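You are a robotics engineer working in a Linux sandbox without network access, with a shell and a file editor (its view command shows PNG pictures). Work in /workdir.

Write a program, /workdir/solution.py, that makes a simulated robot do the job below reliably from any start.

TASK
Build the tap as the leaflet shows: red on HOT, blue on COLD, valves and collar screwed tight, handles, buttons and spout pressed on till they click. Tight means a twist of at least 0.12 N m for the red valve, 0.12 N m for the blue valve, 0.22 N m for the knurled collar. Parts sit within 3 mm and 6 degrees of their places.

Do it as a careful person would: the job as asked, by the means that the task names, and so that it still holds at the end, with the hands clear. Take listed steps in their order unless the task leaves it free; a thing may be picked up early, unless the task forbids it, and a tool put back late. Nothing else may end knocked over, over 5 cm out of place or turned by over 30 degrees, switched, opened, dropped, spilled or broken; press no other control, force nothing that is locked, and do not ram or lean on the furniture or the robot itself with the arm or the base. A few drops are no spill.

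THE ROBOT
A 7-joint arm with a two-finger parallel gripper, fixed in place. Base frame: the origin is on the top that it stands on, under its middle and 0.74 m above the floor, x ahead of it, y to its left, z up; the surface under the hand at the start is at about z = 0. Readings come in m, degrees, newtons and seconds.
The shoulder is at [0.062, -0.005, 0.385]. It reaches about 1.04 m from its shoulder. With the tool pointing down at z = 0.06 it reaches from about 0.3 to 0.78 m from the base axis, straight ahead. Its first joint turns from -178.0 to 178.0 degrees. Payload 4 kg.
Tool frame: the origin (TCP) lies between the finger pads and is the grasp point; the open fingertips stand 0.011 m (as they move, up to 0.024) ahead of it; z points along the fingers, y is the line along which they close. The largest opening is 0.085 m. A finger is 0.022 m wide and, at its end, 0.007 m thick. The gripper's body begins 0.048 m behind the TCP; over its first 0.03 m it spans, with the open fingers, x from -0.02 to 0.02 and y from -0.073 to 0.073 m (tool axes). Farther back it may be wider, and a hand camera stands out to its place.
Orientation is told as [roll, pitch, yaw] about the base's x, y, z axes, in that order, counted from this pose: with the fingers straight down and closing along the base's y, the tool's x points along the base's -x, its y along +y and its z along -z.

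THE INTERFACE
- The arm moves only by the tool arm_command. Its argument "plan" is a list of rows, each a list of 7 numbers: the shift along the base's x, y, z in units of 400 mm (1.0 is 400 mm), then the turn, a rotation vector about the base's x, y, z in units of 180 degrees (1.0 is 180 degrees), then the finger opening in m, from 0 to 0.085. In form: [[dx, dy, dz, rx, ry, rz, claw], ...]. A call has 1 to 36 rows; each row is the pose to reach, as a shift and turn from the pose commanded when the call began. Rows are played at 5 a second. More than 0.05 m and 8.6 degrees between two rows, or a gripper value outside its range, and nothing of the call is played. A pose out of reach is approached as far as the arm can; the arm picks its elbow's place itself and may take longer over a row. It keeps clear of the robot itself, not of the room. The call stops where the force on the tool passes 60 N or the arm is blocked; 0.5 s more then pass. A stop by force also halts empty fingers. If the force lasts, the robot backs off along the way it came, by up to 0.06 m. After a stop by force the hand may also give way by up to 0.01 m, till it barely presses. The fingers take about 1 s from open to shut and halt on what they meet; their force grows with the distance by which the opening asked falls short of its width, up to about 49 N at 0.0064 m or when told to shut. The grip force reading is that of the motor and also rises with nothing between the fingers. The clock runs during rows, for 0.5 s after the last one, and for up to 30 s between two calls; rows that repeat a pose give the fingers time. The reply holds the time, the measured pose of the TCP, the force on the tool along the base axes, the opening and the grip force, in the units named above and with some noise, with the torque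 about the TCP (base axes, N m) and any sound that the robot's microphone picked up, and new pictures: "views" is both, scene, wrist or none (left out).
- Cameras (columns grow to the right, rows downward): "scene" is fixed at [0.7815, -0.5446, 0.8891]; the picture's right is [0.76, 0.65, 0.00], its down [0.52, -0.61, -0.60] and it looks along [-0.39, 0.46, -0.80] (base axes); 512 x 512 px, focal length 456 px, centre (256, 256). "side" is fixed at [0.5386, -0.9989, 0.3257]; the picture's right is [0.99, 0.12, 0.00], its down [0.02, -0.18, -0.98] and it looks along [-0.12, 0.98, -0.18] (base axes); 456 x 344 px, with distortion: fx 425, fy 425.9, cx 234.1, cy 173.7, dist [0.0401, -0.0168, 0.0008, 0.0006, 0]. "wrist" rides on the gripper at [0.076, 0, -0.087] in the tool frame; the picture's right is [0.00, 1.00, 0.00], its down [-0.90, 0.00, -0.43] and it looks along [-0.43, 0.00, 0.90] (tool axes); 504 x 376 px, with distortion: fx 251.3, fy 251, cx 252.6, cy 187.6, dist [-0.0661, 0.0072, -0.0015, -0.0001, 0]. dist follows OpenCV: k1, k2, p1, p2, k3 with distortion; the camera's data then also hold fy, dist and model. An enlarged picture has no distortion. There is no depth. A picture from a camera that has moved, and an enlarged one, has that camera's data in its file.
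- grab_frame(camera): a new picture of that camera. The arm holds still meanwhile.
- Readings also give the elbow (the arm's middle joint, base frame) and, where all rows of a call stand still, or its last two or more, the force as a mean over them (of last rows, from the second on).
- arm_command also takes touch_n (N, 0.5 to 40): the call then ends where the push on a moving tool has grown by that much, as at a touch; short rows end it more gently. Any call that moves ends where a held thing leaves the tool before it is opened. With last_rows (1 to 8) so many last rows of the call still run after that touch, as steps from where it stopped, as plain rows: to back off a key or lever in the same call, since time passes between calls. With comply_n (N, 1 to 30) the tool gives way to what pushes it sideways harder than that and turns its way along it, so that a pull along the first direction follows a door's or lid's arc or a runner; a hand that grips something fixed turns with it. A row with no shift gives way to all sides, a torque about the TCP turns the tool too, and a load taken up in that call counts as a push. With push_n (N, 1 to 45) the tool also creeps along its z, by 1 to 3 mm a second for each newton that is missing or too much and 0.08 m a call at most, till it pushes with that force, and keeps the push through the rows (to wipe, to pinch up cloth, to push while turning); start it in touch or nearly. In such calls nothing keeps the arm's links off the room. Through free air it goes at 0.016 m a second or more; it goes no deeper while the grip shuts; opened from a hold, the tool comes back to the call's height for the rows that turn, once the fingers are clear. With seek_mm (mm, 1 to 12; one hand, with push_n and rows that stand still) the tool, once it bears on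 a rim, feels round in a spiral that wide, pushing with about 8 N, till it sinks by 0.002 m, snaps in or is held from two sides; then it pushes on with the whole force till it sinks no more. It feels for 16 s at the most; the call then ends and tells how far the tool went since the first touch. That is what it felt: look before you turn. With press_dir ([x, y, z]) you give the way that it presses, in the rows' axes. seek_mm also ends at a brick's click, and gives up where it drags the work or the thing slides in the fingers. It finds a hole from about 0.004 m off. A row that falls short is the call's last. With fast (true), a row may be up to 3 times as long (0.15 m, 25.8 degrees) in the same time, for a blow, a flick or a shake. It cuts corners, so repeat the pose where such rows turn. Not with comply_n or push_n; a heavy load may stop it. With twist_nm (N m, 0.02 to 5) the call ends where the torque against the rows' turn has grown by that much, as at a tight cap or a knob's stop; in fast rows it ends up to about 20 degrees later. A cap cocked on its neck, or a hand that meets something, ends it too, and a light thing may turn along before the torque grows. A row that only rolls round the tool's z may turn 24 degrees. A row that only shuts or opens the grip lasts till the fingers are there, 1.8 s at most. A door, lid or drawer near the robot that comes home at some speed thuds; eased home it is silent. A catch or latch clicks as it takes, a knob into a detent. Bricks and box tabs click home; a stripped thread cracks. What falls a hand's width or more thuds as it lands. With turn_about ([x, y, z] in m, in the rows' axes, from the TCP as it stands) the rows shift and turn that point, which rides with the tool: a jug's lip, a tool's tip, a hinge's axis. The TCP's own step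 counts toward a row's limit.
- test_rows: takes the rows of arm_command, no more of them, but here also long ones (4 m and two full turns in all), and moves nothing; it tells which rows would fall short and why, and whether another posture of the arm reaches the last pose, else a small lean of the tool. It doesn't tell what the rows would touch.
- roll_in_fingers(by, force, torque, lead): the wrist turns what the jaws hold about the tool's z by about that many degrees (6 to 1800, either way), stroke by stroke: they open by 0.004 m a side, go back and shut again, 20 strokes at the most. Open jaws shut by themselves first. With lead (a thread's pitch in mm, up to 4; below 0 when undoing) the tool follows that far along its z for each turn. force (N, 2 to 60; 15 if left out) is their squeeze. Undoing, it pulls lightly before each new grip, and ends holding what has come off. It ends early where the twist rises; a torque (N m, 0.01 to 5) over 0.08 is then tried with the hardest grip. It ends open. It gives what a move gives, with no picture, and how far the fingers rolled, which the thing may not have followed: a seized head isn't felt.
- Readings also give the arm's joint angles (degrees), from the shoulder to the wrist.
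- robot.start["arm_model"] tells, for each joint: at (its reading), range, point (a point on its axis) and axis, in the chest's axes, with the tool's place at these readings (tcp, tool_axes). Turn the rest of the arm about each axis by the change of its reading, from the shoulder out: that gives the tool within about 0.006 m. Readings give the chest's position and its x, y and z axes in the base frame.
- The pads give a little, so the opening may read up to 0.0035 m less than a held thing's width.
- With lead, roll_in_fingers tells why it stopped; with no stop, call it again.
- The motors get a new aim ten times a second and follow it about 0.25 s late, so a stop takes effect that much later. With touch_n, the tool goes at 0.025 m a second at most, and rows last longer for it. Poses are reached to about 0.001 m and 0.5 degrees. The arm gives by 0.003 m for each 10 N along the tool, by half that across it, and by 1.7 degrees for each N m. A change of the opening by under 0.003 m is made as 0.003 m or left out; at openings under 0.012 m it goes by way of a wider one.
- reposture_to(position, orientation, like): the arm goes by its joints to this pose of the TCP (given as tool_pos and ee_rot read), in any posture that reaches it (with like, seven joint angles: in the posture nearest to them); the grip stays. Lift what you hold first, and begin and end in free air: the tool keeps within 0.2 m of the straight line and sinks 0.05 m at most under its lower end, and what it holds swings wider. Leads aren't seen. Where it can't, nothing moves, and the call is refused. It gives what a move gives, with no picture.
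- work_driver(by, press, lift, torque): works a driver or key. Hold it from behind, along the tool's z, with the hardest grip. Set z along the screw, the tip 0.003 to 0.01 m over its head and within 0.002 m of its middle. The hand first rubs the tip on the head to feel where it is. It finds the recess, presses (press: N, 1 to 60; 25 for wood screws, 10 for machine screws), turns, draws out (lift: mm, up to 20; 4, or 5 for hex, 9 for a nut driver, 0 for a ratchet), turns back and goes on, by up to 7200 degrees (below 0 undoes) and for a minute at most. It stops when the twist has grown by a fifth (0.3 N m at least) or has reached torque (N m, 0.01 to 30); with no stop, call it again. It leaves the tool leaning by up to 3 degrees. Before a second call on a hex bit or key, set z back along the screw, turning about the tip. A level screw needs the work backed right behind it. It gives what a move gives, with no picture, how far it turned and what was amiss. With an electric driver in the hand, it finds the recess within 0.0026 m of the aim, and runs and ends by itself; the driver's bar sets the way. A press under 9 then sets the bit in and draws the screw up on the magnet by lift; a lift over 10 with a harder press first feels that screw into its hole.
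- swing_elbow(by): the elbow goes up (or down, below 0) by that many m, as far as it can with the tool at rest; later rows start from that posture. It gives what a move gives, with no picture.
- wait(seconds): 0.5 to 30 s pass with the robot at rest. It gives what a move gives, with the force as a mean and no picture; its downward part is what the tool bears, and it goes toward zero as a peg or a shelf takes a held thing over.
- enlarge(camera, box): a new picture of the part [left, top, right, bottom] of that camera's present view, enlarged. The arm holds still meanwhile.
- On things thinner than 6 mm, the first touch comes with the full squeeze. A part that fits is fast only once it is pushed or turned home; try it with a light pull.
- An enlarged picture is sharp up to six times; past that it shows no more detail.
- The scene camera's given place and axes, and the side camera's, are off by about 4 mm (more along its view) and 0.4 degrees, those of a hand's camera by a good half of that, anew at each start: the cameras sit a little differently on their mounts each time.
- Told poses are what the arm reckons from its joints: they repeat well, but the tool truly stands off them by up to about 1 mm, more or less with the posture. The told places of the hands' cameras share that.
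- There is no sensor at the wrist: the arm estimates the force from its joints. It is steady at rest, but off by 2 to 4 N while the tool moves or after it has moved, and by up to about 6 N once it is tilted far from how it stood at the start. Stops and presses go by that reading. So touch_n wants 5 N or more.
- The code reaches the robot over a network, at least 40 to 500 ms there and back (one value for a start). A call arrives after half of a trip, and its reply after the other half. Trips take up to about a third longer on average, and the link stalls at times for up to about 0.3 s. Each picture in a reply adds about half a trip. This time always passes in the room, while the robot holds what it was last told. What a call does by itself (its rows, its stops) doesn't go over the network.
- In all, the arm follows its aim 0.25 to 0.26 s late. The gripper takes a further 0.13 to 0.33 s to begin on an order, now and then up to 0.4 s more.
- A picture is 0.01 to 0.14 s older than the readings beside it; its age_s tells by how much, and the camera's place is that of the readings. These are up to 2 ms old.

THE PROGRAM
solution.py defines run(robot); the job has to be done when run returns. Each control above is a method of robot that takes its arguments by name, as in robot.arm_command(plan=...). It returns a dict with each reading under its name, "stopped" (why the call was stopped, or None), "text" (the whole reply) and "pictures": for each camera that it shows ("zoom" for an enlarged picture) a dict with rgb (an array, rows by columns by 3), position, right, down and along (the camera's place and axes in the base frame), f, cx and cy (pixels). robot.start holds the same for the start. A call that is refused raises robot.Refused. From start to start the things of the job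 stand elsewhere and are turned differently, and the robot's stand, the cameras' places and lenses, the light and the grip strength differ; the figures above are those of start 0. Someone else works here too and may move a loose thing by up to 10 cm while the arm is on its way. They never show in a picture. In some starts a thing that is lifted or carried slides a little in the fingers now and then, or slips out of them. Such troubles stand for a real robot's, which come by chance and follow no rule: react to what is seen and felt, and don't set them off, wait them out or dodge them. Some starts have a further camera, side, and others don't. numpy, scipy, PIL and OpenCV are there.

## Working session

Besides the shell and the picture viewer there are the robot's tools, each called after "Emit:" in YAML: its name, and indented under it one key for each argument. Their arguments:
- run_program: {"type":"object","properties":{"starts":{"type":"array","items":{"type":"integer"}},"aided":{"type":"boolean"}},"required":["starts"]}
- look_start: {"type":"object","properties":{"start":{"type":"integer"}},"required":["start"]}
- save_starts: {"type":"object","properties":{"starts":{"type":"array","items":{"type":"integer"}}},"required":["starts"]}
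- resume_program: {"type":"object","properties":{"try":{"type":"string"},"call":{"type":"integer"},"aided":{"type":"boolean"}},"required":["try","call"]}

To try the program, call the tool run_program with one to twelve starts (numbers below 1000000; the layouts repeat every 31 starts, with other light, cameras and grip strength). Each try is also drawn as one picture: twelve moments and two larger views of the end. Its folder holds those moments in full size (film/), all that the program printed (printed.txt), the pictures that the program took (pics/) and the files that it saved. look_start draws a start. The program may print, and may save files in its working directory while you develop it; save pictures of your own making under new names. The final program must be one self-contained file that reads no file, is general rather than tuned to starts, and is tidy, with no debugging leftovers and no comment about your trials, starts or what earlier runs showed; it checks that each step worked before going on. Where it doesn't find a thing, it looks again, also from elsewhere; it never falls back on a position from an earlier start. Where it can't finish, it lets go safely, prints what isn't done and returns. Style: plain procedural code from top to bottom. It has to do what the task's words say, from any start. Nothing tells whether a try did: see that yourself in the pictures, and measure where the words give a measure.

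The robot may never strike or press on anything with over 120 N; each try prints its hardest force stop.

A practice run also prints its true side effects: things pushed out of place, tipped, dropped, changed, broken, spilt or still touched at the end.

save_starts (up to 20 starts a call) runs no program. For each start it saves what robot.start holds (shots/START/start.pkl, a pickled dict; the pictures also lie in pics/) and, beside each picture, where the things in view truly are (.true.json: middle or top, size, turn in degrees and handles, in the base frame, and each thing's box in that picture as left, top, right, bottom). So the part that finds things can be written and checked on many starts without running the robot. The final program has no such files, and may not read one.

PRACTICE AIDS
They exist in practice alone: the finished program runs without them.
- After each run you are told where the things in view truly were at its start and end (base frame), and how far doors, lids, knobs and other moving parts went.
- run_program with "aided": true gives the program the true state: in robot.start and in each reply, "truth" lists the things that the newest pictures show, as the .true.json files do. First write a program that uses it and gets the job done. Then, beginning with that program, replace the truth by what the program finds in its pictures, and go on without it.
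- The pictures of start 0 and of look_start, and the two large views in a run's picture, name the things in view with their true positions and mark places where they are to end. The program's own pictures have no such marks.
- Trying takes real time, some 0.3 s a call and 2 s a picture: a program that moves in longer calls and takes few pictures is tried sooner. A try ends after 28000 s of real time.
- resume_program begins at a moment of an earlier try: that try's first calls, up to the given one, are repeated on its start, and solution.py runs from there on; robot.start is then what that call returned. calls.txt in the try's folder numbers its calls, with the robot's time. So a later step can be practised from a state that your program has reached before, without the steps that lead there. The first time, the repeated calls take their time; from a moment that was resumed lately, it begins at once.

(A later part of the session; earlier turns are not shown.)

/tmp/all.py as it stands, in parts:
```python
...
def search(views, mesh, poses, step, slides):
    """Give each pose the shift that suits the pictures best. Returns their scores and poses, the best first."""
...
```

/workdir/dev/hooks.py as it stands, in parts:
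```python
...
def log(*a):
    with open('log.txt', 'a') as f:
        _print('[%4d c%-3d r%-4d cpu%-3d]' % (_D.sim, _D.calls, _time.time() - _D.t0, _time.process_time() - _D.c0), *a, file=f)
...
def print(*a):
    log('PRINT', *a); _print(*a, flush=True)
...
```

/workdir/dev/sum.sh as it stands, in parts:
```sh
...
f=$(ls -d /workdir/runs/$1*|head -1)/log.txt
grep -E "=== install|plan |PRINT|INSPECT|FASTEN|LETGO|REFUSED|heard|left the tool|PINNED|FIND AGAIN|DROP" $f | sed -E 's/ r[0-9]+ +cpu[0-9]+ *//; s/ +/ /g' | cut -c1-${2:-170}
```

```bash
cd /workdir && awk '/=== install liner/,/=== end liner/' runs/050_start105/log.txt | sed -E 's/ r[0-9]+ +cpu[0-9]+ *//; s/ +/ /g' | cut -c1-260 | head -120
```

```text
[ 657 c291] === install liner
[ 657 c291] plan liner tool (-55.5 -68.7 46.7 | yaw -74.8 tilt 0.3) camup -0.00 width 0.032 open 0.048 J [ 16. 49. 0. 95. 0. 36. -92.] 
[ 660 c292] . arm_c 1 (90.2 0.3 177.1 | yaw -27.7 tilt 0.4) w47.1 F [-0.6 -1.7 -0.5] J [ 19 61 1 48 -1 71 -46] 
[ 660 c292] route 3 0.02
[ 662 c293] . repos 0 (57.4 -17.5 218.2 | yaw -51.3 tilt 8.2) w47.1 F [-0.5 0. -0.8] J [ 17 47 0 72 0 53 -69] 
[ 664 c294] . repos 0 (-55.9 -67.5 101.2 | yaw -74.6 tilt 0.5) w47.1 F [-1.6 -0.3 1.5] J [ 17 49 2 95 -2 36 -90] 
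[ 665 c295] . arm_c 1 (-55.8 -68.5 101.5 | yaw -74.5 tilt 0.4) w47.1 F [-0.8 -0.3 1.6] J [ 17 49 2 95 -2 36 -90] 
[ 665 c296] look [ 1.5 -1.2 -0.5] [-0.01 -0.12 0.03]
[ 665 c296] fit #170 c296 edges 0.78 moved [ 0.1 0.7 -1.7] [0.3 0.5 0.3]
[ 665 c296] like wrist liner 0.78 (-56.5 -69.0 -0.4 | yaw -5.5 tilt 0.6)
[ 666 c297] . arm_c 1 (-56.1 -69.3 75.1 | yaw -80.4 tilt 0.3) w47.1 F [-1.2 -0.7 0.5] J [ 17 52 3 95 -4 34 -93] 
[ 668 c298] . arm_c 7 (-56.7 -69.2 44.9 | yaw -80.3 tilt 0.4) w47.1 F [ 0.3 -0.9 0.5] J [ 17 55 2 95 -5 30 -93] {'touch_n': 12} 
[ 670 c299] . arm_c 1 (-56.8 -69.2 45.2 | yaw -80.3 tilt 0.4) w31.5 F [ 0.3 -0.9 0.8] J [ 17 55 2 95 -5 30 -93] 
[ 672 c300] . arm_c 3 (-56.8 -69.5 99.8 | yaw -80.3 tilt 0.4) w31.5 F [-0.4 -0.9 0.4] J [ 18 49 3 95 -5 37 -93] 
[ 672 c300] route 2 0.02
[ 673 c301] . arm_c 1 (-56.2 -69.5 140.1 | yaw -80.3 tilt 0.4) w31.5 F [ 0.3 -0.4 1.5] J [ 17 45 2 94 -3 42 -94] 
[ 673 c301] route 2 0.02
[ 674 c302] . repos 0 (-0.8 2.1 156.9 | yaw -60.0 tilt 0.4) w31.5 F [-0.9 -1.4 -0.1] J [ 22 51 1 76 0 54 -82] 
[ 675 c303] . arm_c 1 (0.2 0.1 157.4 | yaw -60.0 tilt 0.4) w31.5 F [-0.9 -0.6 0.5] J [ 22 51 1 76 0 54 -81] 
[ 675 c304] look [ 1.9 -1.1 -0.5] [-0.04 -0.12 0.03]
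[ 675 c304] hold before [ 0.2 0. 45.6] [ 0.004 0.002 -1. ]
[ 675 c305] look [ 1.9 -1. -0.3] [-0.03 -0.11 0.03]
[ 675 c305] fit #172 c305 edges 0.66 moved [-0.3 0.2 0.1] [0.1 0. 0.2]
[ 675 c305] hold [-0.2 0.1 45.5] [ 0.006 0.003 -1. ]
[ 675 c305] fit #173 c304 edges 0.48 moved [ 0.2 -0. 0. ] [0. 0. 0.]
[ 677 c306] . arm_c 1 (0.8 -0.3 132.3 | yaw -60.0 tilt 0.4) w31.5 F [-0.8 -1.7 -0.8] J [ 22 53 1 76 -1 51 -81] 
[ 678 c307] . arm_c 1 (0.7 0.7 131.8 | yaw -60.0 tilt 0.4) w31.5 F [-0.4 -1.2 -0.1] J [ 22 53 1 76 -1 51 -81] 
[ 680 c308] . arm_c 6 (0.6 0.6 126.1 | yaw -60.0 tilt 0.4) w31.5 F [-3.3 -2.8 7.8] J [ 22 53 1 76 -1 50 -81] {'touch_n': 10} 
[ 680 c308] LETGO liner (0.6 0.5 80.6 | yaw 15.0 tilt 0.3)
[ 680 c309] . arm_c 1 (0.5 0.6 126.0 | yaw -60.0 tilt 0.4) w31.5 F [-2.6 -2.6 6. ] J [ 22 53 1 76 -1 50 -81] 
[ 682 c310] . arm_c 1 (0.4 0.6 125.6 | yaw -60.0 tilt 0.4) w47.1 F [-0.1 -1.6 0.4] J [ 22 54 1 76 -1 50 -81] 
[ 683 c311] . arm_c 3 (-0.1 0.2 167.7 | yaw -60.0 tilt 0.4) w47.1 F [-0.5 -1.4 0.2] J [ 22 50 2 75 -1 55 -81] 
[ 685 c312] . arm_c 1 (0.1 0.2 167.7 | yaw -60.0 tilt 0.4) w50.4 F [-1.2 -0.9 0.5] J [ 22 50 2 75 -1 55 -81] 
[ 686 c313] . arm_c 1 (-0.1 -0.4 160.6 | yaw -60.0 tilt 0.4) w50.4 F [-0.1 -1.7 -0.6] J [ 22 51 1 75 -1 55 -81] 
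[ 686 c314] look [ 1.7 -1.3 -0.6] [-0.08 -0.14 0.02]
[ 686 c314] fit #174 c314 edges 0.51 moved [0.2 0.1 0. ] [0. 0. 0.]
[ 686 c314] fit #175 c314 edges 0.77 moved [-0.4 -0.4 -0.8] [ 0.6 -0.7 0.4]
[ 686 c314] like wrist liner 0.77 (0.3 0.3 79.7 | yaw 15.4 tilt 1.2)
[ 686 c314] fit #176 c314 edges 0.77 moved [-0.3 -0.5 -3.5] [ 0.4 -0.8 1.6]
[ 686 c314] like wrist liner 0.77 (0.4 0.0 80.0 | yaw 16.6 tilt 1.2)
[ 686 c314] fit #177 c314 edges 0.76 moved [-0.5 -0.2 1.9] [ 0.8 -0.6 0.3]
[ 686 c314] like wrist liner 0.76 (0.2 0.5 79.4 | yaw 15.3 tilt 1.2)
[ 686 c314] INSPECT liner (0.2 -0.1 80.0 | yaw 16.6 tilt 1.2)
[ 688 c315] . arm_c 1 (0.2 0.1 160.6 | yaw -60.0 tilt 0.3) w21.2 F [ 0.1 -1.1 -0.6] J [ 22 51 1 75 -1 55 -81] 
[ 688 c316] . arm_c 1 (0.5 0.2 139.2 | yaw -60.0 tilt 0.3) w21.2 F [-1.2 -0.5 -0.2] J [ 22 52 1 76 -1 52 -81] 
[ 691 c317] . arm_c 12 (1.6 0.4 116.8 | yaw -60.0 tilt 0.0) w18.9 F [-10.7 -5.5 30.6] J [ 22 54 2 76 -2 49 -80] {'push_n': 30, 'press_dir': [0, 0, -1]} 
[ 695 c318] . arm_c 12 (2.0 0.7 116.7 | yaw -60.0 tilt 0.1) w19.6 F [-14.9 -7.8 45.1] J [ 22 55 2 76 -2 50 -80] {'push_n': 45, 'press_dir': [0, 0, -1]} 
[ 698 c319] . arm_c 12 (2.0 0.7 116.7 | yaw -60.0 tilt 0.1) w19.6 F [-14.7 -7.7 45.1] J [ 22 55 2 76 -2 50 -80] {'push_n': 45, 'press_dir': [0, 0, -1]} 
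[ 699 c320] . arm_c 4 (2.4 0.9 116.4 | yaw -60.0 tilt 0.2) w20.0 F [-16.7 -8.6 50.1] J [ 22 55 2 76 -2 50 -80] {'touch_n': 12} 
[ 701 c321] . arm_c 2 (0.3 -0.0 146.7 | yaw -60.0 tilt 0.2) w20.5 F [-0.4 0.4 0. ] J [ 22 52 2 76 -2 53 -80] 
[ 701 c321] FASTEN liner False (0.2 -0.1 61.7 | yaw 16.6 tilt 1.2)
[ 701 c321] PRINT liner: it is not home
[ 702 c322] . arm_c 1 (0.3 -0.0 146.6 | yaw -60.0 tilt 0.2) w50.4 F [-0.4 0.5 -0.1] J [ 22 52 2 76 -2 53 -80] 
[ 703 c323] . arm_c 1 (0.1 0.6 141.5 | yaw -60.0 tilt 0.2) w49.9 F [-0.9 -1.5 -0.1] J [ 22 52 2 76 -2 52 -80] 
[ 703 c324] look [ 1.8 -1.3 -0.3] [-0. -0.06 0.02]
[ 703 c324] fit #178 c324 edges 0.45 moved [-0. 0.1 0. ] [0. 0. 0.]
[ 703 c324] fit #179 c324 edges 0.80 moved [ 0.7 0.4 -2.1] [-0.4 1.2 1.3]
[ 703 c324] like wrist liner 0.80 (0.5 0.1 59.6 | yaw 17.9 tilt 0.2)
[ 703 c324] fit #180 c324 edges 0.79 moved [ 0.8 0.2 -4.8] [-0.6 1.1 1.7]
[ 703 c324] like wrist liner 0.79 (0.7 -0.1 59.9 | yaw 18.3 tilt 0.0)
[ 703 c324] fit #181 c324 edges 0.81 moved [0.6 0.5 0.6] [-0.3 1.3 0.1]
[ 703 c324] like wrist liner 0.81 (0.4 0.3 59.3 | yaw 16.7 tilt 0.3)
[ 703 c324] INSPECT liner (0.4 0.2 59.3 | yaw 16.7 tilt 0.3)
[ 705 c325] . arm_c 1 (-0.1 0.5 141.5 | yaw -60.0 tilt 0.2) w21.2 F [-0.8 -1.6 -0.1] J [ 22 52 2 76 -2 52 -80] 
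[ 706 c326] . arm_c 1 (0.0 -0.3 139.0 | yaw -60.0 tilt 0.2) w21.2 F [-1. -1.2 0.6] J [ 22 52 2 76 -2 52 -80] 
[ 709 c327] . arm_c 12 (3.6 2.0 116.5 | yaw -60.0 tilt 0.0) w22.3 F [-5. -2.4 28.1] J [ 22 55 2 76 -2 50 -80] {'push_n': 30, 'press_dir': [0, 0, -1]} 
[ 712 c328] . arm_c 12 (4.0 2.3 116.4 | yaw -60.0 tilt 0.4) w23.7 F [-10.4 -4.5 44.9] J [ 22 55 2 75 -2 51 -80] {'push_n': 45, 'press_dir': [0, 0, -1]} 
[ 715 c329] . arm_c 12 (4.0 2.3 116.4 | yaw -60.0 tilt 0.4) w23.7 F [-10.4 -4.5 44.9] J [ 22 55 2 75 -2 51 -80] {'push_n': 45, 'press_dir': [0, 0, -1]} 
[ 717 c330] . arm_c 4 (4.1 2.4 116.3 | yaw -60.0 tilt 0.5) w23.9 F [-11.9 -5.2 49.5] J [ 22 55 2 74 -2 51 -80] {'touch_n': 12} 
[ 719 c331] . arm_c 2 (-0.2 -0.3 144.9 | yaw -60.0 tilt 0.4) w24.8 F [-0.8 0. 0.7] J [ 22 52 2 76 -3 52 -80] 
[ 719 c331] FASTEN liner False (0.4 0.2 61.6 | yaw 16.7 tilt 0.3)
[ 719 c331] PRINT liner: it is not home
[ 720 c332] . arm_c 1 (-0.3 -0.2 144.8 | yaw -60.0 tilt 0.4) w49.7 F [-0.7 0. 0.8] J [ 22 52 2 76 -3 53 -80] 
[ 721 c333] . arm_c 1 (-0.1 -0.2 141.2 | yaw -60.0 tilt 0.3) w49.7 F [-1.4 0.3 2. ] J [ 22 52 3 76 -2 52 -80] 
[ 721 c334] look [ 1.9 -1.4 -0.8] [-0.07 -0.05 0.04]
[ 721 c334] fit #182 c334 edges 0.46 moved [-0.2 0. 0. ] [0. 0. 0.]
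[ 721 c334] fit #183 c334 edges 0.78 moved [-0.1 -0.1 -2. ] [-0. -0. 0.3]
[ 721 c334] like wrist liner 0.78 (0.3 0.1 59.5 | yaw 17.0 tilt 0.3)
[ 721 c334] fit #184 c334 edges 0.78 moved [-0. -0.3 -4.7] [-0.2 -0.1 -0.2]
[ 721 c334] like wrist liner 0.78 (0.4 -0.2 59.9 | yaw 16.5 tilt 0.1)
[ 721 c334] fit #185 c334 edges 0.79 moved [-0.2 0.1 0.6] [ 0.2 0.1 -0.1]
[ 721 c334] like wrist liner 0.79 (0.2 0.3 59.2 | yaw 16.6 tilt 0.5)
[ 721 c334] INSPECT liner (0.4 0.3 59.2 | yaw 16.6 tilt 0.5)
[ 722 c335] . arm_c 1 (-0.1 -0.1 141.5 | yaw -60.0 tilt 0.3) w20.7 F [-1.3 0.3 1.9] J [ 22 52 3 76 -2 52 -80] 
[ 723 c336] . arm_c 1 (0.6 0.1 139.2 | yaw -60.0 tilt 0.3) w20.7 F [-1.5 -1.5 0.6] J [ 22 52 3 76 -2 52 -80] 
[ 726 c337] . arm_c 12 (1.1 0.5 116.7 | yaw -60.0 tilt 0.2) w18.9 F [-11.2 -4.8 29.8] J [ 22 54 3 76 -3 49 -80] {'push_n': 30, 'press_dir': [0, 0, -1]} 
[ 728 c338] . arm_c 12 (1.6 0.9 116.9 | yaw -59.8 tilt 0.1) w15.2 F [-2.1 -2.1 2.8] J [ 22 54 3 76 -3 50 -79] {'push_n': 45, 'press_dir': [0, 0, -1]} >> stopped in row 7: the held thing left the tool; the commanded pose is now the measured one
[ 731 c339] . arm_c 12 (8.4 4.3 117.0 | yaw -59.9 tilt 0.6) w15.2 F [-1.2 -1.7 5.1] J [ 23 55 3 75 -3 50 -79] {'push_n': 45, 'press_dir': [0, 0, -1]} >> stopped in row 9: the held thing left the tool; the commanded pose is now the measured one
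[ 732 c340] . arm_c 4 (8.4 4.3 117.0 | yaw -59.9 tilt 0.9) w15.6 F [-2.3 -2.2 9. ] J [ 23 55 3 75 -3 49 -80] {'touch_n': 12} 
[ 733 c341] . arm_c 2 (7.7 4.1 172.7 | yaw -59.9 tilt 0.9) w15.2 F [-1. -0.6 -0.4] J [ 23 50 4 74 -3 56 -79] 
[ 733 c341] FASTEN liner False (0.4 0.3 62.3 | yaw 16.6 tilt 0.5)
[ 733 c341] PRINT liner: it is not home
[ 735 c342] . arm_c 1 (7.8 4.2 172.8 | yaw -59.9 tilt 0.7) w50.4 F [-1.2 -0.5 0. ] J [ 23 50 4 74 -3 56 -79] 
[ 736 c343] . arm_c 1 (0.4 0.2 142.1 | yaw -59.8 tilt 0.3) w50.4 F [-0.9 -1.6 0.8] J [ 23 52 3 76 -4 52 -79] 
[ 736 c344] look [ 1.8 -1.5 -0.4] [-0.06 -0.09 0.07]
[ 736 c344] fit #186 c344 edges 0.44 moved [0. 0. 0.] [0. 0. 0.]
[ 736 c344] fit #187 c344 edges 0.81 moved [ 0. -0.2 -2.9] [-0.1 -0. 0.4]
[ 736 c344] like wrist liner 0.81 (0.4 0.1 59.4 | yaw 17.0 tilt 0.4)
[ 736 c344] fit #188 c344 edges 0.79 moved [ 0.1 -0.4 -5.5] [-0.3 -0.1 -1.5]
[ 736 c344] like wrist liner 0.79 (0.5 -0.2 59.7 | yaw 15.1 tilt 0.2)
[ 736 c344] fit #189 c344 edges 0.80 moved [-0.1 -0. -0.1] [0. 0.1 0.6]
[ 736 c344] like wrist liner 0.80 (0.2 0.3 59.1 | yaw 17.2 tilt 0.5)
[ 736 c344] INSPECT liner (0.4 0.0 59.4 | yaw 17.0 tilt 0.4)
[ 738 c345] . arm_c 1 (0.5 0.2 142.3 | yaw -59.8 tilt 0.3) w21.2 F [-0.9 -1.6 0.9] J [ 23 52 3 76 -4 52 -79] 
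[ 739 c346] . arm_c 1 (0.2 0.5 138.6 | yaw -59.8 tilt 0.3) w21.2 F [-1.8 -0.8 -1. ] J [ 23 52 3 76 -4 52 -79] 
[ 742 c347] . arm_c 12 (3.9 2.8 116.9 | yaw -59.8 tilt 0.1) w22.3 F [-5.1 -1.3 27.1] J [ 23 55 4 76 -4 50 -79] {'push_n': 30, 'press_dir': [0, 0, -1]} 
[ 745 c348] . arm_c 12 (4.4 3.1 116.7 | yaw -59.8 tilt 0.3) w23.2 F [-9.5 -3. 43.7] J [ 23 55 4 75 -4 50 -79] {'push_n': 45, 'press_dir': [0, 0, -1]} 
[ 748 c349] . arm_c 12 (4.3 3.0 116.5 | yaw -59.8 tilt 0.4) w23.2 F [-11.1 -2.8 45.3] J [ 23 55 4 75 -4 51 -79] {'push_n': 45, 'press_dir': [0, 0, -1]} 
[ 749 c350] . arm_c 4 (4.3 3.1 116.5 | yaw -59.8 tilt 0.4) w23.7 F [-11.3 -3.7 49.6] J [ 23 55 4 75 -4 51 -79] {'touch_n': 12} 
[ 751 c351] . arm_c 2 (-0.3 -0.1 143.6 | yaw -59.8 tilt 0.2) w24.4 F [-1.1 -1.5 0.1] J [ 23 52 4 76 -4 53 -79] 
[ 751 c351] FASTEN liner False (0.4 0.0 61.8 | yaw 17.0 tilt 0.4)
[ 751 c351] PRINT liner: it is not home
[ 752 c352] . arm_c 1 (-0.2 0.1 143.7 | yaw -59.8 tilt 0.2) w50.4 F [-1.1 -1.4 0.1] J [ 23 52 4 76 -4 53 -79] 
[ 753 c353] . arm_c 2 (0.6 0.4 141.3 | yaw -45.0 tilt 0.3) w50.4 F [-1.4 -1.3 1.2] J [ 21 52 0 75 0 52 -66] 
[ 753 c354] look [ 1.9 -1.2 -0.5] [ 0.01 -0.11 0.02]
[ 753 c354] fit #190 c354 edges 0.46 moved [0.3 0.4 0. ] [0. 0. 0.]
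[ 753 c354] fit #191 c354 edges 0.81 moved [ 0.2 0.1 -2.2] [-0.3 0.1 -0. ]
[ 753 c354] like wrist liner 0.81 (0.6 0.0 59.5 | yaw 17.0 tilt 0.3)
[ 753 c354] fit #192 c354 edges 0.80 moved [ 0.3 -0.1 -5. ] [-0.4 -0. -0.6]
[ 753 c354] like wrist liner 0.80 (0.7 -0.1 59.8 | yaw 16.3 tilt 0.3)
```

```bash
cd /workdir && awk '/=== install liner/,/=== end liner/' runs/050_start28/log.txt | sed -E 's/ r[0-9]+ +cpu[0-9]+ *//; s/ +/ /g' | grep -v "look\|fit #\|route" | cut -c1-260 | tail -60
```

```text
[1230 c498] === install liner
[1230 c498] plan liner tool (-95.9 -182.0 46.0 | yaw -23.3 tilt 0.2) camup 0.00 width 0.032 open 0.048 J [-6. 48. 0. 98. -0. 35. 28.] 
[1232 c499] . arm_c 1 (89.8 -0.2 177.6 | yaw -13.7 tilt 0.4) w49.6 F [ 1.6 -1.1 1.7] J [22 44 -2 85 2 51 7] 
[1234 c500] . repos 0 (-95.1 -181.3 141.1 | yaw -23.5 tilt 0.3) w49.6 F [2.8 1.4 1.4] J [-6 43 0 97 0 40 27] 
[1235 c501] . arm_c 2 (-95.8 -182.5 101.3 | yaw -23.5 tilt 0.3) w49.6 F [2.6 1.2 2.3] J [-6 48 0 97 0 35 27] 
[1235 c502] like wrist liner 0.77 (-98.8 -182.2 -0.1 | yaw -32.9 tilt 0.5)
[1237 c503] . arm_c 1 (-98.2 -182.5 75.4 | yaw -18.0 tilt 0.6) w49.6 F [3.2 0.5 0.2] J [-7 51 -1 97 2 32 31] 
[1239 c504] . arm_c 7 (-98.4 -182.0 45.0 | yaw -18.1 tilt 0.6) w49.6 F [2.2 1.3 1.8] J [-7 54 -1 97 2 29 31] {'touch_n': 12} 
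[1240 c505] . arm_c 1 (-98.2 -181.7 45.3 | yaw -18.1 tilt 0.7) w31.9 F [2.4 0.7 0.8] J [-6 54 -1 98 2 29 31] 
[1241 c506] . arm_c 3 (-98.4 -181.8 100.7 | yaw -18.1 tilt 0.7) w31.9 F [ 1.9 -0.3 0.6] J [-6 48 -1 98 2 35 31] 
[1243 c507] . repos 0 (0.4 1.9 157.9 | yaw -15.3 tilt 0.5) w31.9 F [2.5 0.5 1.4] J [ 19 38 0 104 1 38 10] 
[1244 c508] . arm_c 1 (-0.2 0.5 157.2 | yaw -15.4 tilt 0.5) w31.9 F [2.1 0.8 1.4] J [ 19 38 0 104 1 38 10] 
[1244 c509] hold before [ 0.2 0. 45.4] [-0.004 0.004 -1. ]
[1244 c510] hold [ 0.5 -0.4 45.3] [-0.002 0.002 -1. ]
[1246 c511] . arm_c 1 (-0.4 -0.2 130.8 | yaw -14.8 tilt 0.1) w31.9 F [ 2.3 -0.8 -0.3] J [ 18 41 -1 105 1 34 10] 
[1248 c512] . arm_c 5 (-0.4 -0.5 125.9 | yaw -15.0 tilt 0.2) w31.9 F [1.9 0.2 0.4] J [ 18 42 -1 105 1 33 10] {'touch_n': 10} >> stopped in row 5: the force on the tool changed by as much as was asked; the commanded pose now lies on the row's line, as far along
[1248 c512] LETGO liner (0.0 -0.1 80.6 | yaw -29.9 tilt 0.1)
[1249 c513] . arm_c 1 (-0.4 -0.5 125.9 | yaw -15.0 tilt 0.2) w47.7 F [2.2 0.4 0.3] J [ 18 42 -1 105 1 33 10] 
[1250 c514] . arm_c 3 (-0.4 -0.0 170.9 | yaw -14.9 tilt 0.2) w47.7 F [ 1.6 -1.3 0.3] J [ 18 37 -1 104 1 40 10] 
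[1251 c515] . arm_c 1 (-0.0 -0.9 170.8 | yaw -14.9 tilt 0.2) w50.3 F [ 1.9 -1.3 0. ] J [ 18 37 -1 104 1 40 10] 
[1252 c516] . arm_c 1 (-0.2 -0.2 161.8 | yaw -14.9 tilt 0.1) w50.3 F [1.8 0.7 1.7] J [ 18 38 -1 104 1 38 10] 
[1252 c517] like wrist liner 0.69 (0.0 -0.3 79.0 | yaw -30.4 tilt 2.5)
[1252 c517] like wrist liner 0.67 (0.4 -0.3 79.5 | yaw -32.5 tilt 2.7)
[1252 c517] like wrist liner 0.70 (-0.2 -0.2 78.7 | yaw -30.8 tilt 2.3)
[1252 c517] INSPECT liner (-0.2 -0.0 78.7 | yaw -30.8 tilt 2.3)
[1254 c518] . arm_c 1 (-0.4 -0.2 161.5 | yaw -14.9 tilt 0.1) w20.3 F [1.6 0.5 1.7] J [ 18 38 -1 104 1 38 10] 
[1255 c519] . arm_c 1 (-0.1 -0.2 138.7 | yaw -14.9 tilt 0.1) w20.3 F [2.2 0. 2.8] J [ 18 40 -1 105 1 35 10] 
[1258 c520] . arm_c 12 (1.9 -0.7 128.0 | yaw -15.0 tilt 0.2) w20.7 F [-2.8 -1.7 27.8] J [ 19 42 -1 105 1 33 10] {'push_n': 30, 'press_dir': [0, 0, -1]} 
[1261 c521] . arm_c 12 (1.3 -0.7 116.4 | yaw -15.0 tilt 0.2) w21.3 F [-6.8 -4.8 44.9] J [ 18 43 -1 105 1 32 10] {'push_n': 45, 'press_dir': [0, 0, -1]} 
[1264 c522] . arm_c 12 (1.3 -0.7 116.4 | yaw -15.0 tilt 0.2) w21.3 F [-6.8 -4.9 44.9] J [ 18 43 -1 105 1 32 10] {'push_n': 45, 'press_dir': [0, 0, -1]} 
[1265 c523] . arm_c 4 (1.3 -0.9 116.3 | yaw -15.0 tilt 0.1) w21.7 F [-8.5 -5.4 51.2] J [ 18 43 -1 105 1 32 10] {'touch_n': 12} 
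[1266 c524] . arm_c 2 (0.2 0.2 151.6 | yaw -14.9 tilt 0.1) w20.3 F [1.8 0.4 0.4] J [ 18 39 -1 104 1 37 10] 
[1266 c524] FASTEN liner False (-0.2 -0.0 61.5 | yaw -30.8 tilt 2.3)
[1266 c524] PRINT liner: it is not home
[1268 c525] . arm_c 1 (-0.5 0.7 152.1 | yaw -14.9 tilt 0.1) w50.3 F [1.9 0.6 0.1] J [ 18 39 -1 104 1 37 10] 
[1268 c526] . arm_c 1 (1.0 -0.5 142.7 | yaw -14.9 tilt 0.1) w50.3 F [ 1.6 -0.2 1.4] J [ 18 40 -1 104 1 36 10] 
[1268 c527] like wrist liner 0.77 (0.1 -0.6 59.6 | yaw -31.8 tilt 0.4)
[1268 c527] like wrist liner 0.77 (0.3 -0.6 59.9 | yaw -31.7 tilt 0.5)
[1268 c527] like wrist liner 0.77 (-0.1 -0.6 59.4 | yaw -31.6 tilt 0.4)
[1268 c527] INSPECT liner (0.4 -0.4 59.4 | yaw -31.6 tilt 0.4)
[1270 c528] . arm_c 1 (0.9 -0.5 142.6 | yaw -14.9 tilt 0.1) w20.3 F [ 1.7 -0.2 1.4] J [ 18 40 -1 104 1 36 10] 
[1271 c529] . arm_c 1 (-0.1 0.3 138.3 | yaw -14.9 tilt 0.2) w20.3 F [ 2. -0.1 1. ] J [ 18 40 -1 105 1 35 10] 
[1274 c530] . arm_c 12 (-0.0 -0.4 116.3 | yaw -14.9 tilt 0.1) w21.3 F [-6.3 -4.2 30.9] J [ 18 43 -1 105 1 32 10] {'push_n': 30, 'press_dir': [0, 0, -1]} 
[1277 c531] . arm_c 12 (-0.1 -0.6 116.2 | yaw -14.9 tilt 0.1) w21.7 F [-10.5 -5.7 45.5] J [ 18 43 -1 105 1 32 10] {'push_n': 45, 'press_dir': [0, 0, -1]} 
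[1278 c532] . arm_c 2 (0.1 -0.2 156.4 | yaw -14.9 tilt 0.0) w20.3 F [ 2.7 -0.9 0.1] J [ 18 38 -1 104 1 37 10] 
[1278 c532] FASTEN liner True (0.4 -0.4 61.4 | yaw -31.6 tilt 0.4)
[1280 c533] . arm_c 1 (0.2 -0.2 156.2 | yaw -14.9 tilt 0.1) w50.3 F [ 2.7 -0.8 0.3] J [ 18 38 -1 104 1 37 10] 
[1280 c534] . arm_c 1 (-0.7 0.3 141.5 | yaw -14.9 tilt 0.1) w50.3 F [2.2 0.4 2. ] J [ 18 40 -1 105 2 35 10] 
[1280 c535] like wrist liner 0.77 (0.2 -0.6 60.0 | yaw -32.3 tilt 0.3)
[1280 c535] like wrist liner 0.77 (0.4 -0.6 60.3 | yaw -31.9 tilt 0.4)
[1280 c535] like wrist liner 0.78 (-0.0 -0.6 59.8 | yaw -32.5 tilt 0.3)
[1280 c535] INSPECT liner (0.5 -0.4 59.8 | yaw -32.5 tilt 0.3)
[1280 c535] === end liner True
```

```bash
cd /workdir && python - <<'E'
import glob,re
rows=[]
for f in sorted(glob.glob('runs/0[3-5]*/log.txt')):
    t=open(f).read()
    m=re.search(r'=== install liner(.*?)(=== end liner|\Z)',t,re.S)
    if not m: continue
    s=m.group(1)
    fa=re.findall(r'FASTEN liner (\w+) \(\S+ \S+ (\S+)',s)
    ins=re.findall(r'INSPECT liner \(\S+ \S+ (\S+)',s)
    pushes=re.findall(r'arm_c \d+ \(\S+ \S+ (\S+) \|.*?F \[\s*\S+\s+\S+\s+(\S+?)\s*\].*?(push_n\': \d+)',s)
    print(f.split('/')[1], [(a[0],b) for a,b in fa][:3], ins[:3], [(a,b) for a,b,c in pushes][:4])
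E
grep -n "liner" src/c_things.py src/f_plan.py src/e_look.py
```

```text
032_start4 [('T', '59.6')] ['79.6', '60.4'] [('123.2', '24.9'), ('114.3', '44.7')]
032_start9 [('T', '60.1')] ['78.4', '59.2'] [('124.0', '27.9'), ('114.9', '1.2')]
033_start11 [('F', '69.6'), ('T', '61.2')] ['79.3', '69.7', '59.7'] [('126.3', '28.'), ('125.3', '45.4'), ('124.8', '45.2'), ('124.9', '30.2')]
033_start12 [('T', '60.0')] ['78.7', '59.3'] [('114.8', '29.2')]
033_start13 [('T', '59.9')] ['80.6', '78.0', '59.3'] [('116.7', '24.9'), ('114.7', '44.8')]
037_start10 [('T', '60.6')] ['78.1', '59.4'] [('115.3', '28.1')]
037_start14 [('T', '59.8')] ['79.3', '59.3'] [('126.8', '29.3'), ('114.6', '44.3')]
037_start15 [('T', '60.7')] ['79.2', '59.4'] [('120.5', '27.2'), ('115.4', '45.8')]
038_start31 [('T', '60.6')] ['78.3', '59.8'] [('121.2', '24.7'), ('115.3', '44.1')]
038_start32 [('T', '60.0')] ['77.2', '59.4'] [('114.7', '28.5')]
038_start33 [('T', '60.1')] ['78.2', '59.3'] [('114.8', '30.5')]
038_start35 [('T', '60.8')] ['78.7', '59.6'] [('124.5', '26.9'), ('115.5', '44.9')]
038_start36 [('T', '61.0')] ['78.9', '59.4'] [('117.9', '23.7'), ('115.8', '43.2')]
038_start37 [('T', '61.3')] ['78.8', '59.4'] [('125.0', '28.7'), ('116.0', '45.')]
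038_start38 [('T', '60.8')] ['78.9', '59.4'] [('120.2', '24.1'), ('115.5', '3.9')]
038_start39 [('T', '60.7')] ['78.3', '59.7'] [('115.5', '30.')]
038_start40 [('T', '60.0')] ['78.5', '59.4'] [('114.8', '29.5')]
038_start41 [('T', '60.4')] ['78.7', '59.0'] [('115.1', '31.5')]
038_start42 [('T', '61.0')] ['77.4', '59.2'] [('115.7', '29.3')]
040_start44 [] [] []
040_start62 [] [] []
040_start63 [('T', '59.9')] ['78.9', '59.3'] [('122.7', '27.5'), ('114.7', '47.1')]
040_start64 [] [] []
043_start62 [('T', '60.8')] ['77.6', '59.5'] [('115.6', '27.3')]
044_start67 [('T', '60.4')] ['77.5', '59.4'] [('115.2', '26.8')]
044_start68 [('T', '60.7')] ['77.9', '59.2'] [('115.4', '28.7')]
044_start69 [('T', '60.7')] ['78.8', '59.6'] [('125.7', '28.6'), ('115.5', '46.5')]
044_start70 [('T', '60.3')] ['72.7', '59.5'] [('120.8', '8.9'), ('125.3', '28.5'), ('115.1', '45.6')]
044_start71 [('T', '60.8')] ['78.7', '58.9'] [('115.6', '28.8')]
044_start72 [('T', '60.4')] ['78.1', '59.3'] [('115.2', '27.8')]
045_start73 [('T', '60.6')] ['79.0', '59.2'] [('115.3', '30.7')]
045_start74 [('T', '60.4')] ['79.1', '59.7'] [('115.2', '29.8')]
045_start75 [('T', '60.4')] ['79.1', '59.4'] [('129.0', '30.3'), ('115.2', '45.')]
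045_start76 [('T', '60.2')] ['78.4', '59.6'] [('115.0', '26.5')]
045_start77 [('T', '60.1')] ['77.9', '59.3'] [('127.7', '29.3'), ('114.8', '44.6')]
045_start93 [('T', '59.8')] ['77.9', '59.3'] [('114.5', '30.7')]
045_start94 [('T', '60.4')] ['78.9', '59.9'] [('117.8', '22.9'), ('115.2', '43.5')]
045_start95 [('T', '60.5')] ['78.7', '59.2'] [('127.0', '28.6'), ('115.2', '45.7')]
045_start96 [('T', '60.2')] ['78.5', '59.0'] [('116.3', '23.3'), ('115.0', '45.4')]
045_start97 [('T', '60.3')] ['77.8', '59.6'] [('115.0', '29.4')]
045_start98 [('T', '60.8')] ['78.0', '59.3'] [('115.6', '31.3')]
045_start99 [('T', '60.4')] ['78.9', '59.1'] [('118.6', '26.'), ('115.2', '44.8')]
047_start23 [('T', '60.1')] ['78.0', '58.5'] [('118.7', '24.2'), ('114.9', '45.9')]
047_start25 [('T', '59.2')] ['79.1', '59.0'] [('126.7', '29.9'), ('114.0', '44.5')]
047_start54 [('T', '60.7')] ['78.2', '59.2'] [('128.1', '29.3'), ('115.4', '44.1')]
047_start85 [('T', '59.8')] ['78.4', '59.2'] [('114.5', '28.6')]
048_start116 [('T', '60.3')] ['76.9', '59.2'] [('115.1', '28.2')]
048_start23 [('T', '60.6')] ['79.0', '58.7'] [('117.7', '24.4'), ('115.4', '46.3')]
048_start54 [('T', '60.8')] ['78.3', '59.2', '59.7'] [('129.5', '30.'), ('115.8', '40.5'), ('115.6', '26.7')]
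048_start85 [('T', '59.9')] ['78.0', '59.2'] [('114.6', '29.5')]
050_start105 [('F', '61.7'), ('F', '61.6'), ('F', '62.3')] ['80.0', '59.3', '59.2'] [('116.8', '30.6'), ('116.7', '45.1'), ('116.7', '45.1'), ('116.5', '28.1')]
050_start28 [('F', '61.5'), ('T', '61.4')] ['78.7', '59.4', '59.8'] [('128.0', '27.8'), ('116.4', '44.9'), ('116.4', '44.9'), ('116.3', '30.9')]
src/c_things.py:64:        'liner': (27, 32, 4.5, (-4, 4), 31.2),
src/c_things.py:67:              'liner': waist((0, 0, 10), 25.8, 8, ROUND, span=(-10, 8))}.get(kind, [])
src/c_things.py:78:        'liner': (liner_mesh, 2.5, 20, 15, [(X, 0), (X, 82), (X, 180)], 79, 60),
src/c_things.py:102:        ('liner', WHITE, 0), ('collar', BRASS, 0), ('spout', BRASS, 0))]
src/f_plan.py:214:        jams_in_bore = part.kind == 'liner' and abs(tool[2, 0]) < 0.3
src/e_look.py:278:    order = ['spout', 'rack', 'handle', 'collar', 'shroud', 'valve', 'button', 'liner']
```

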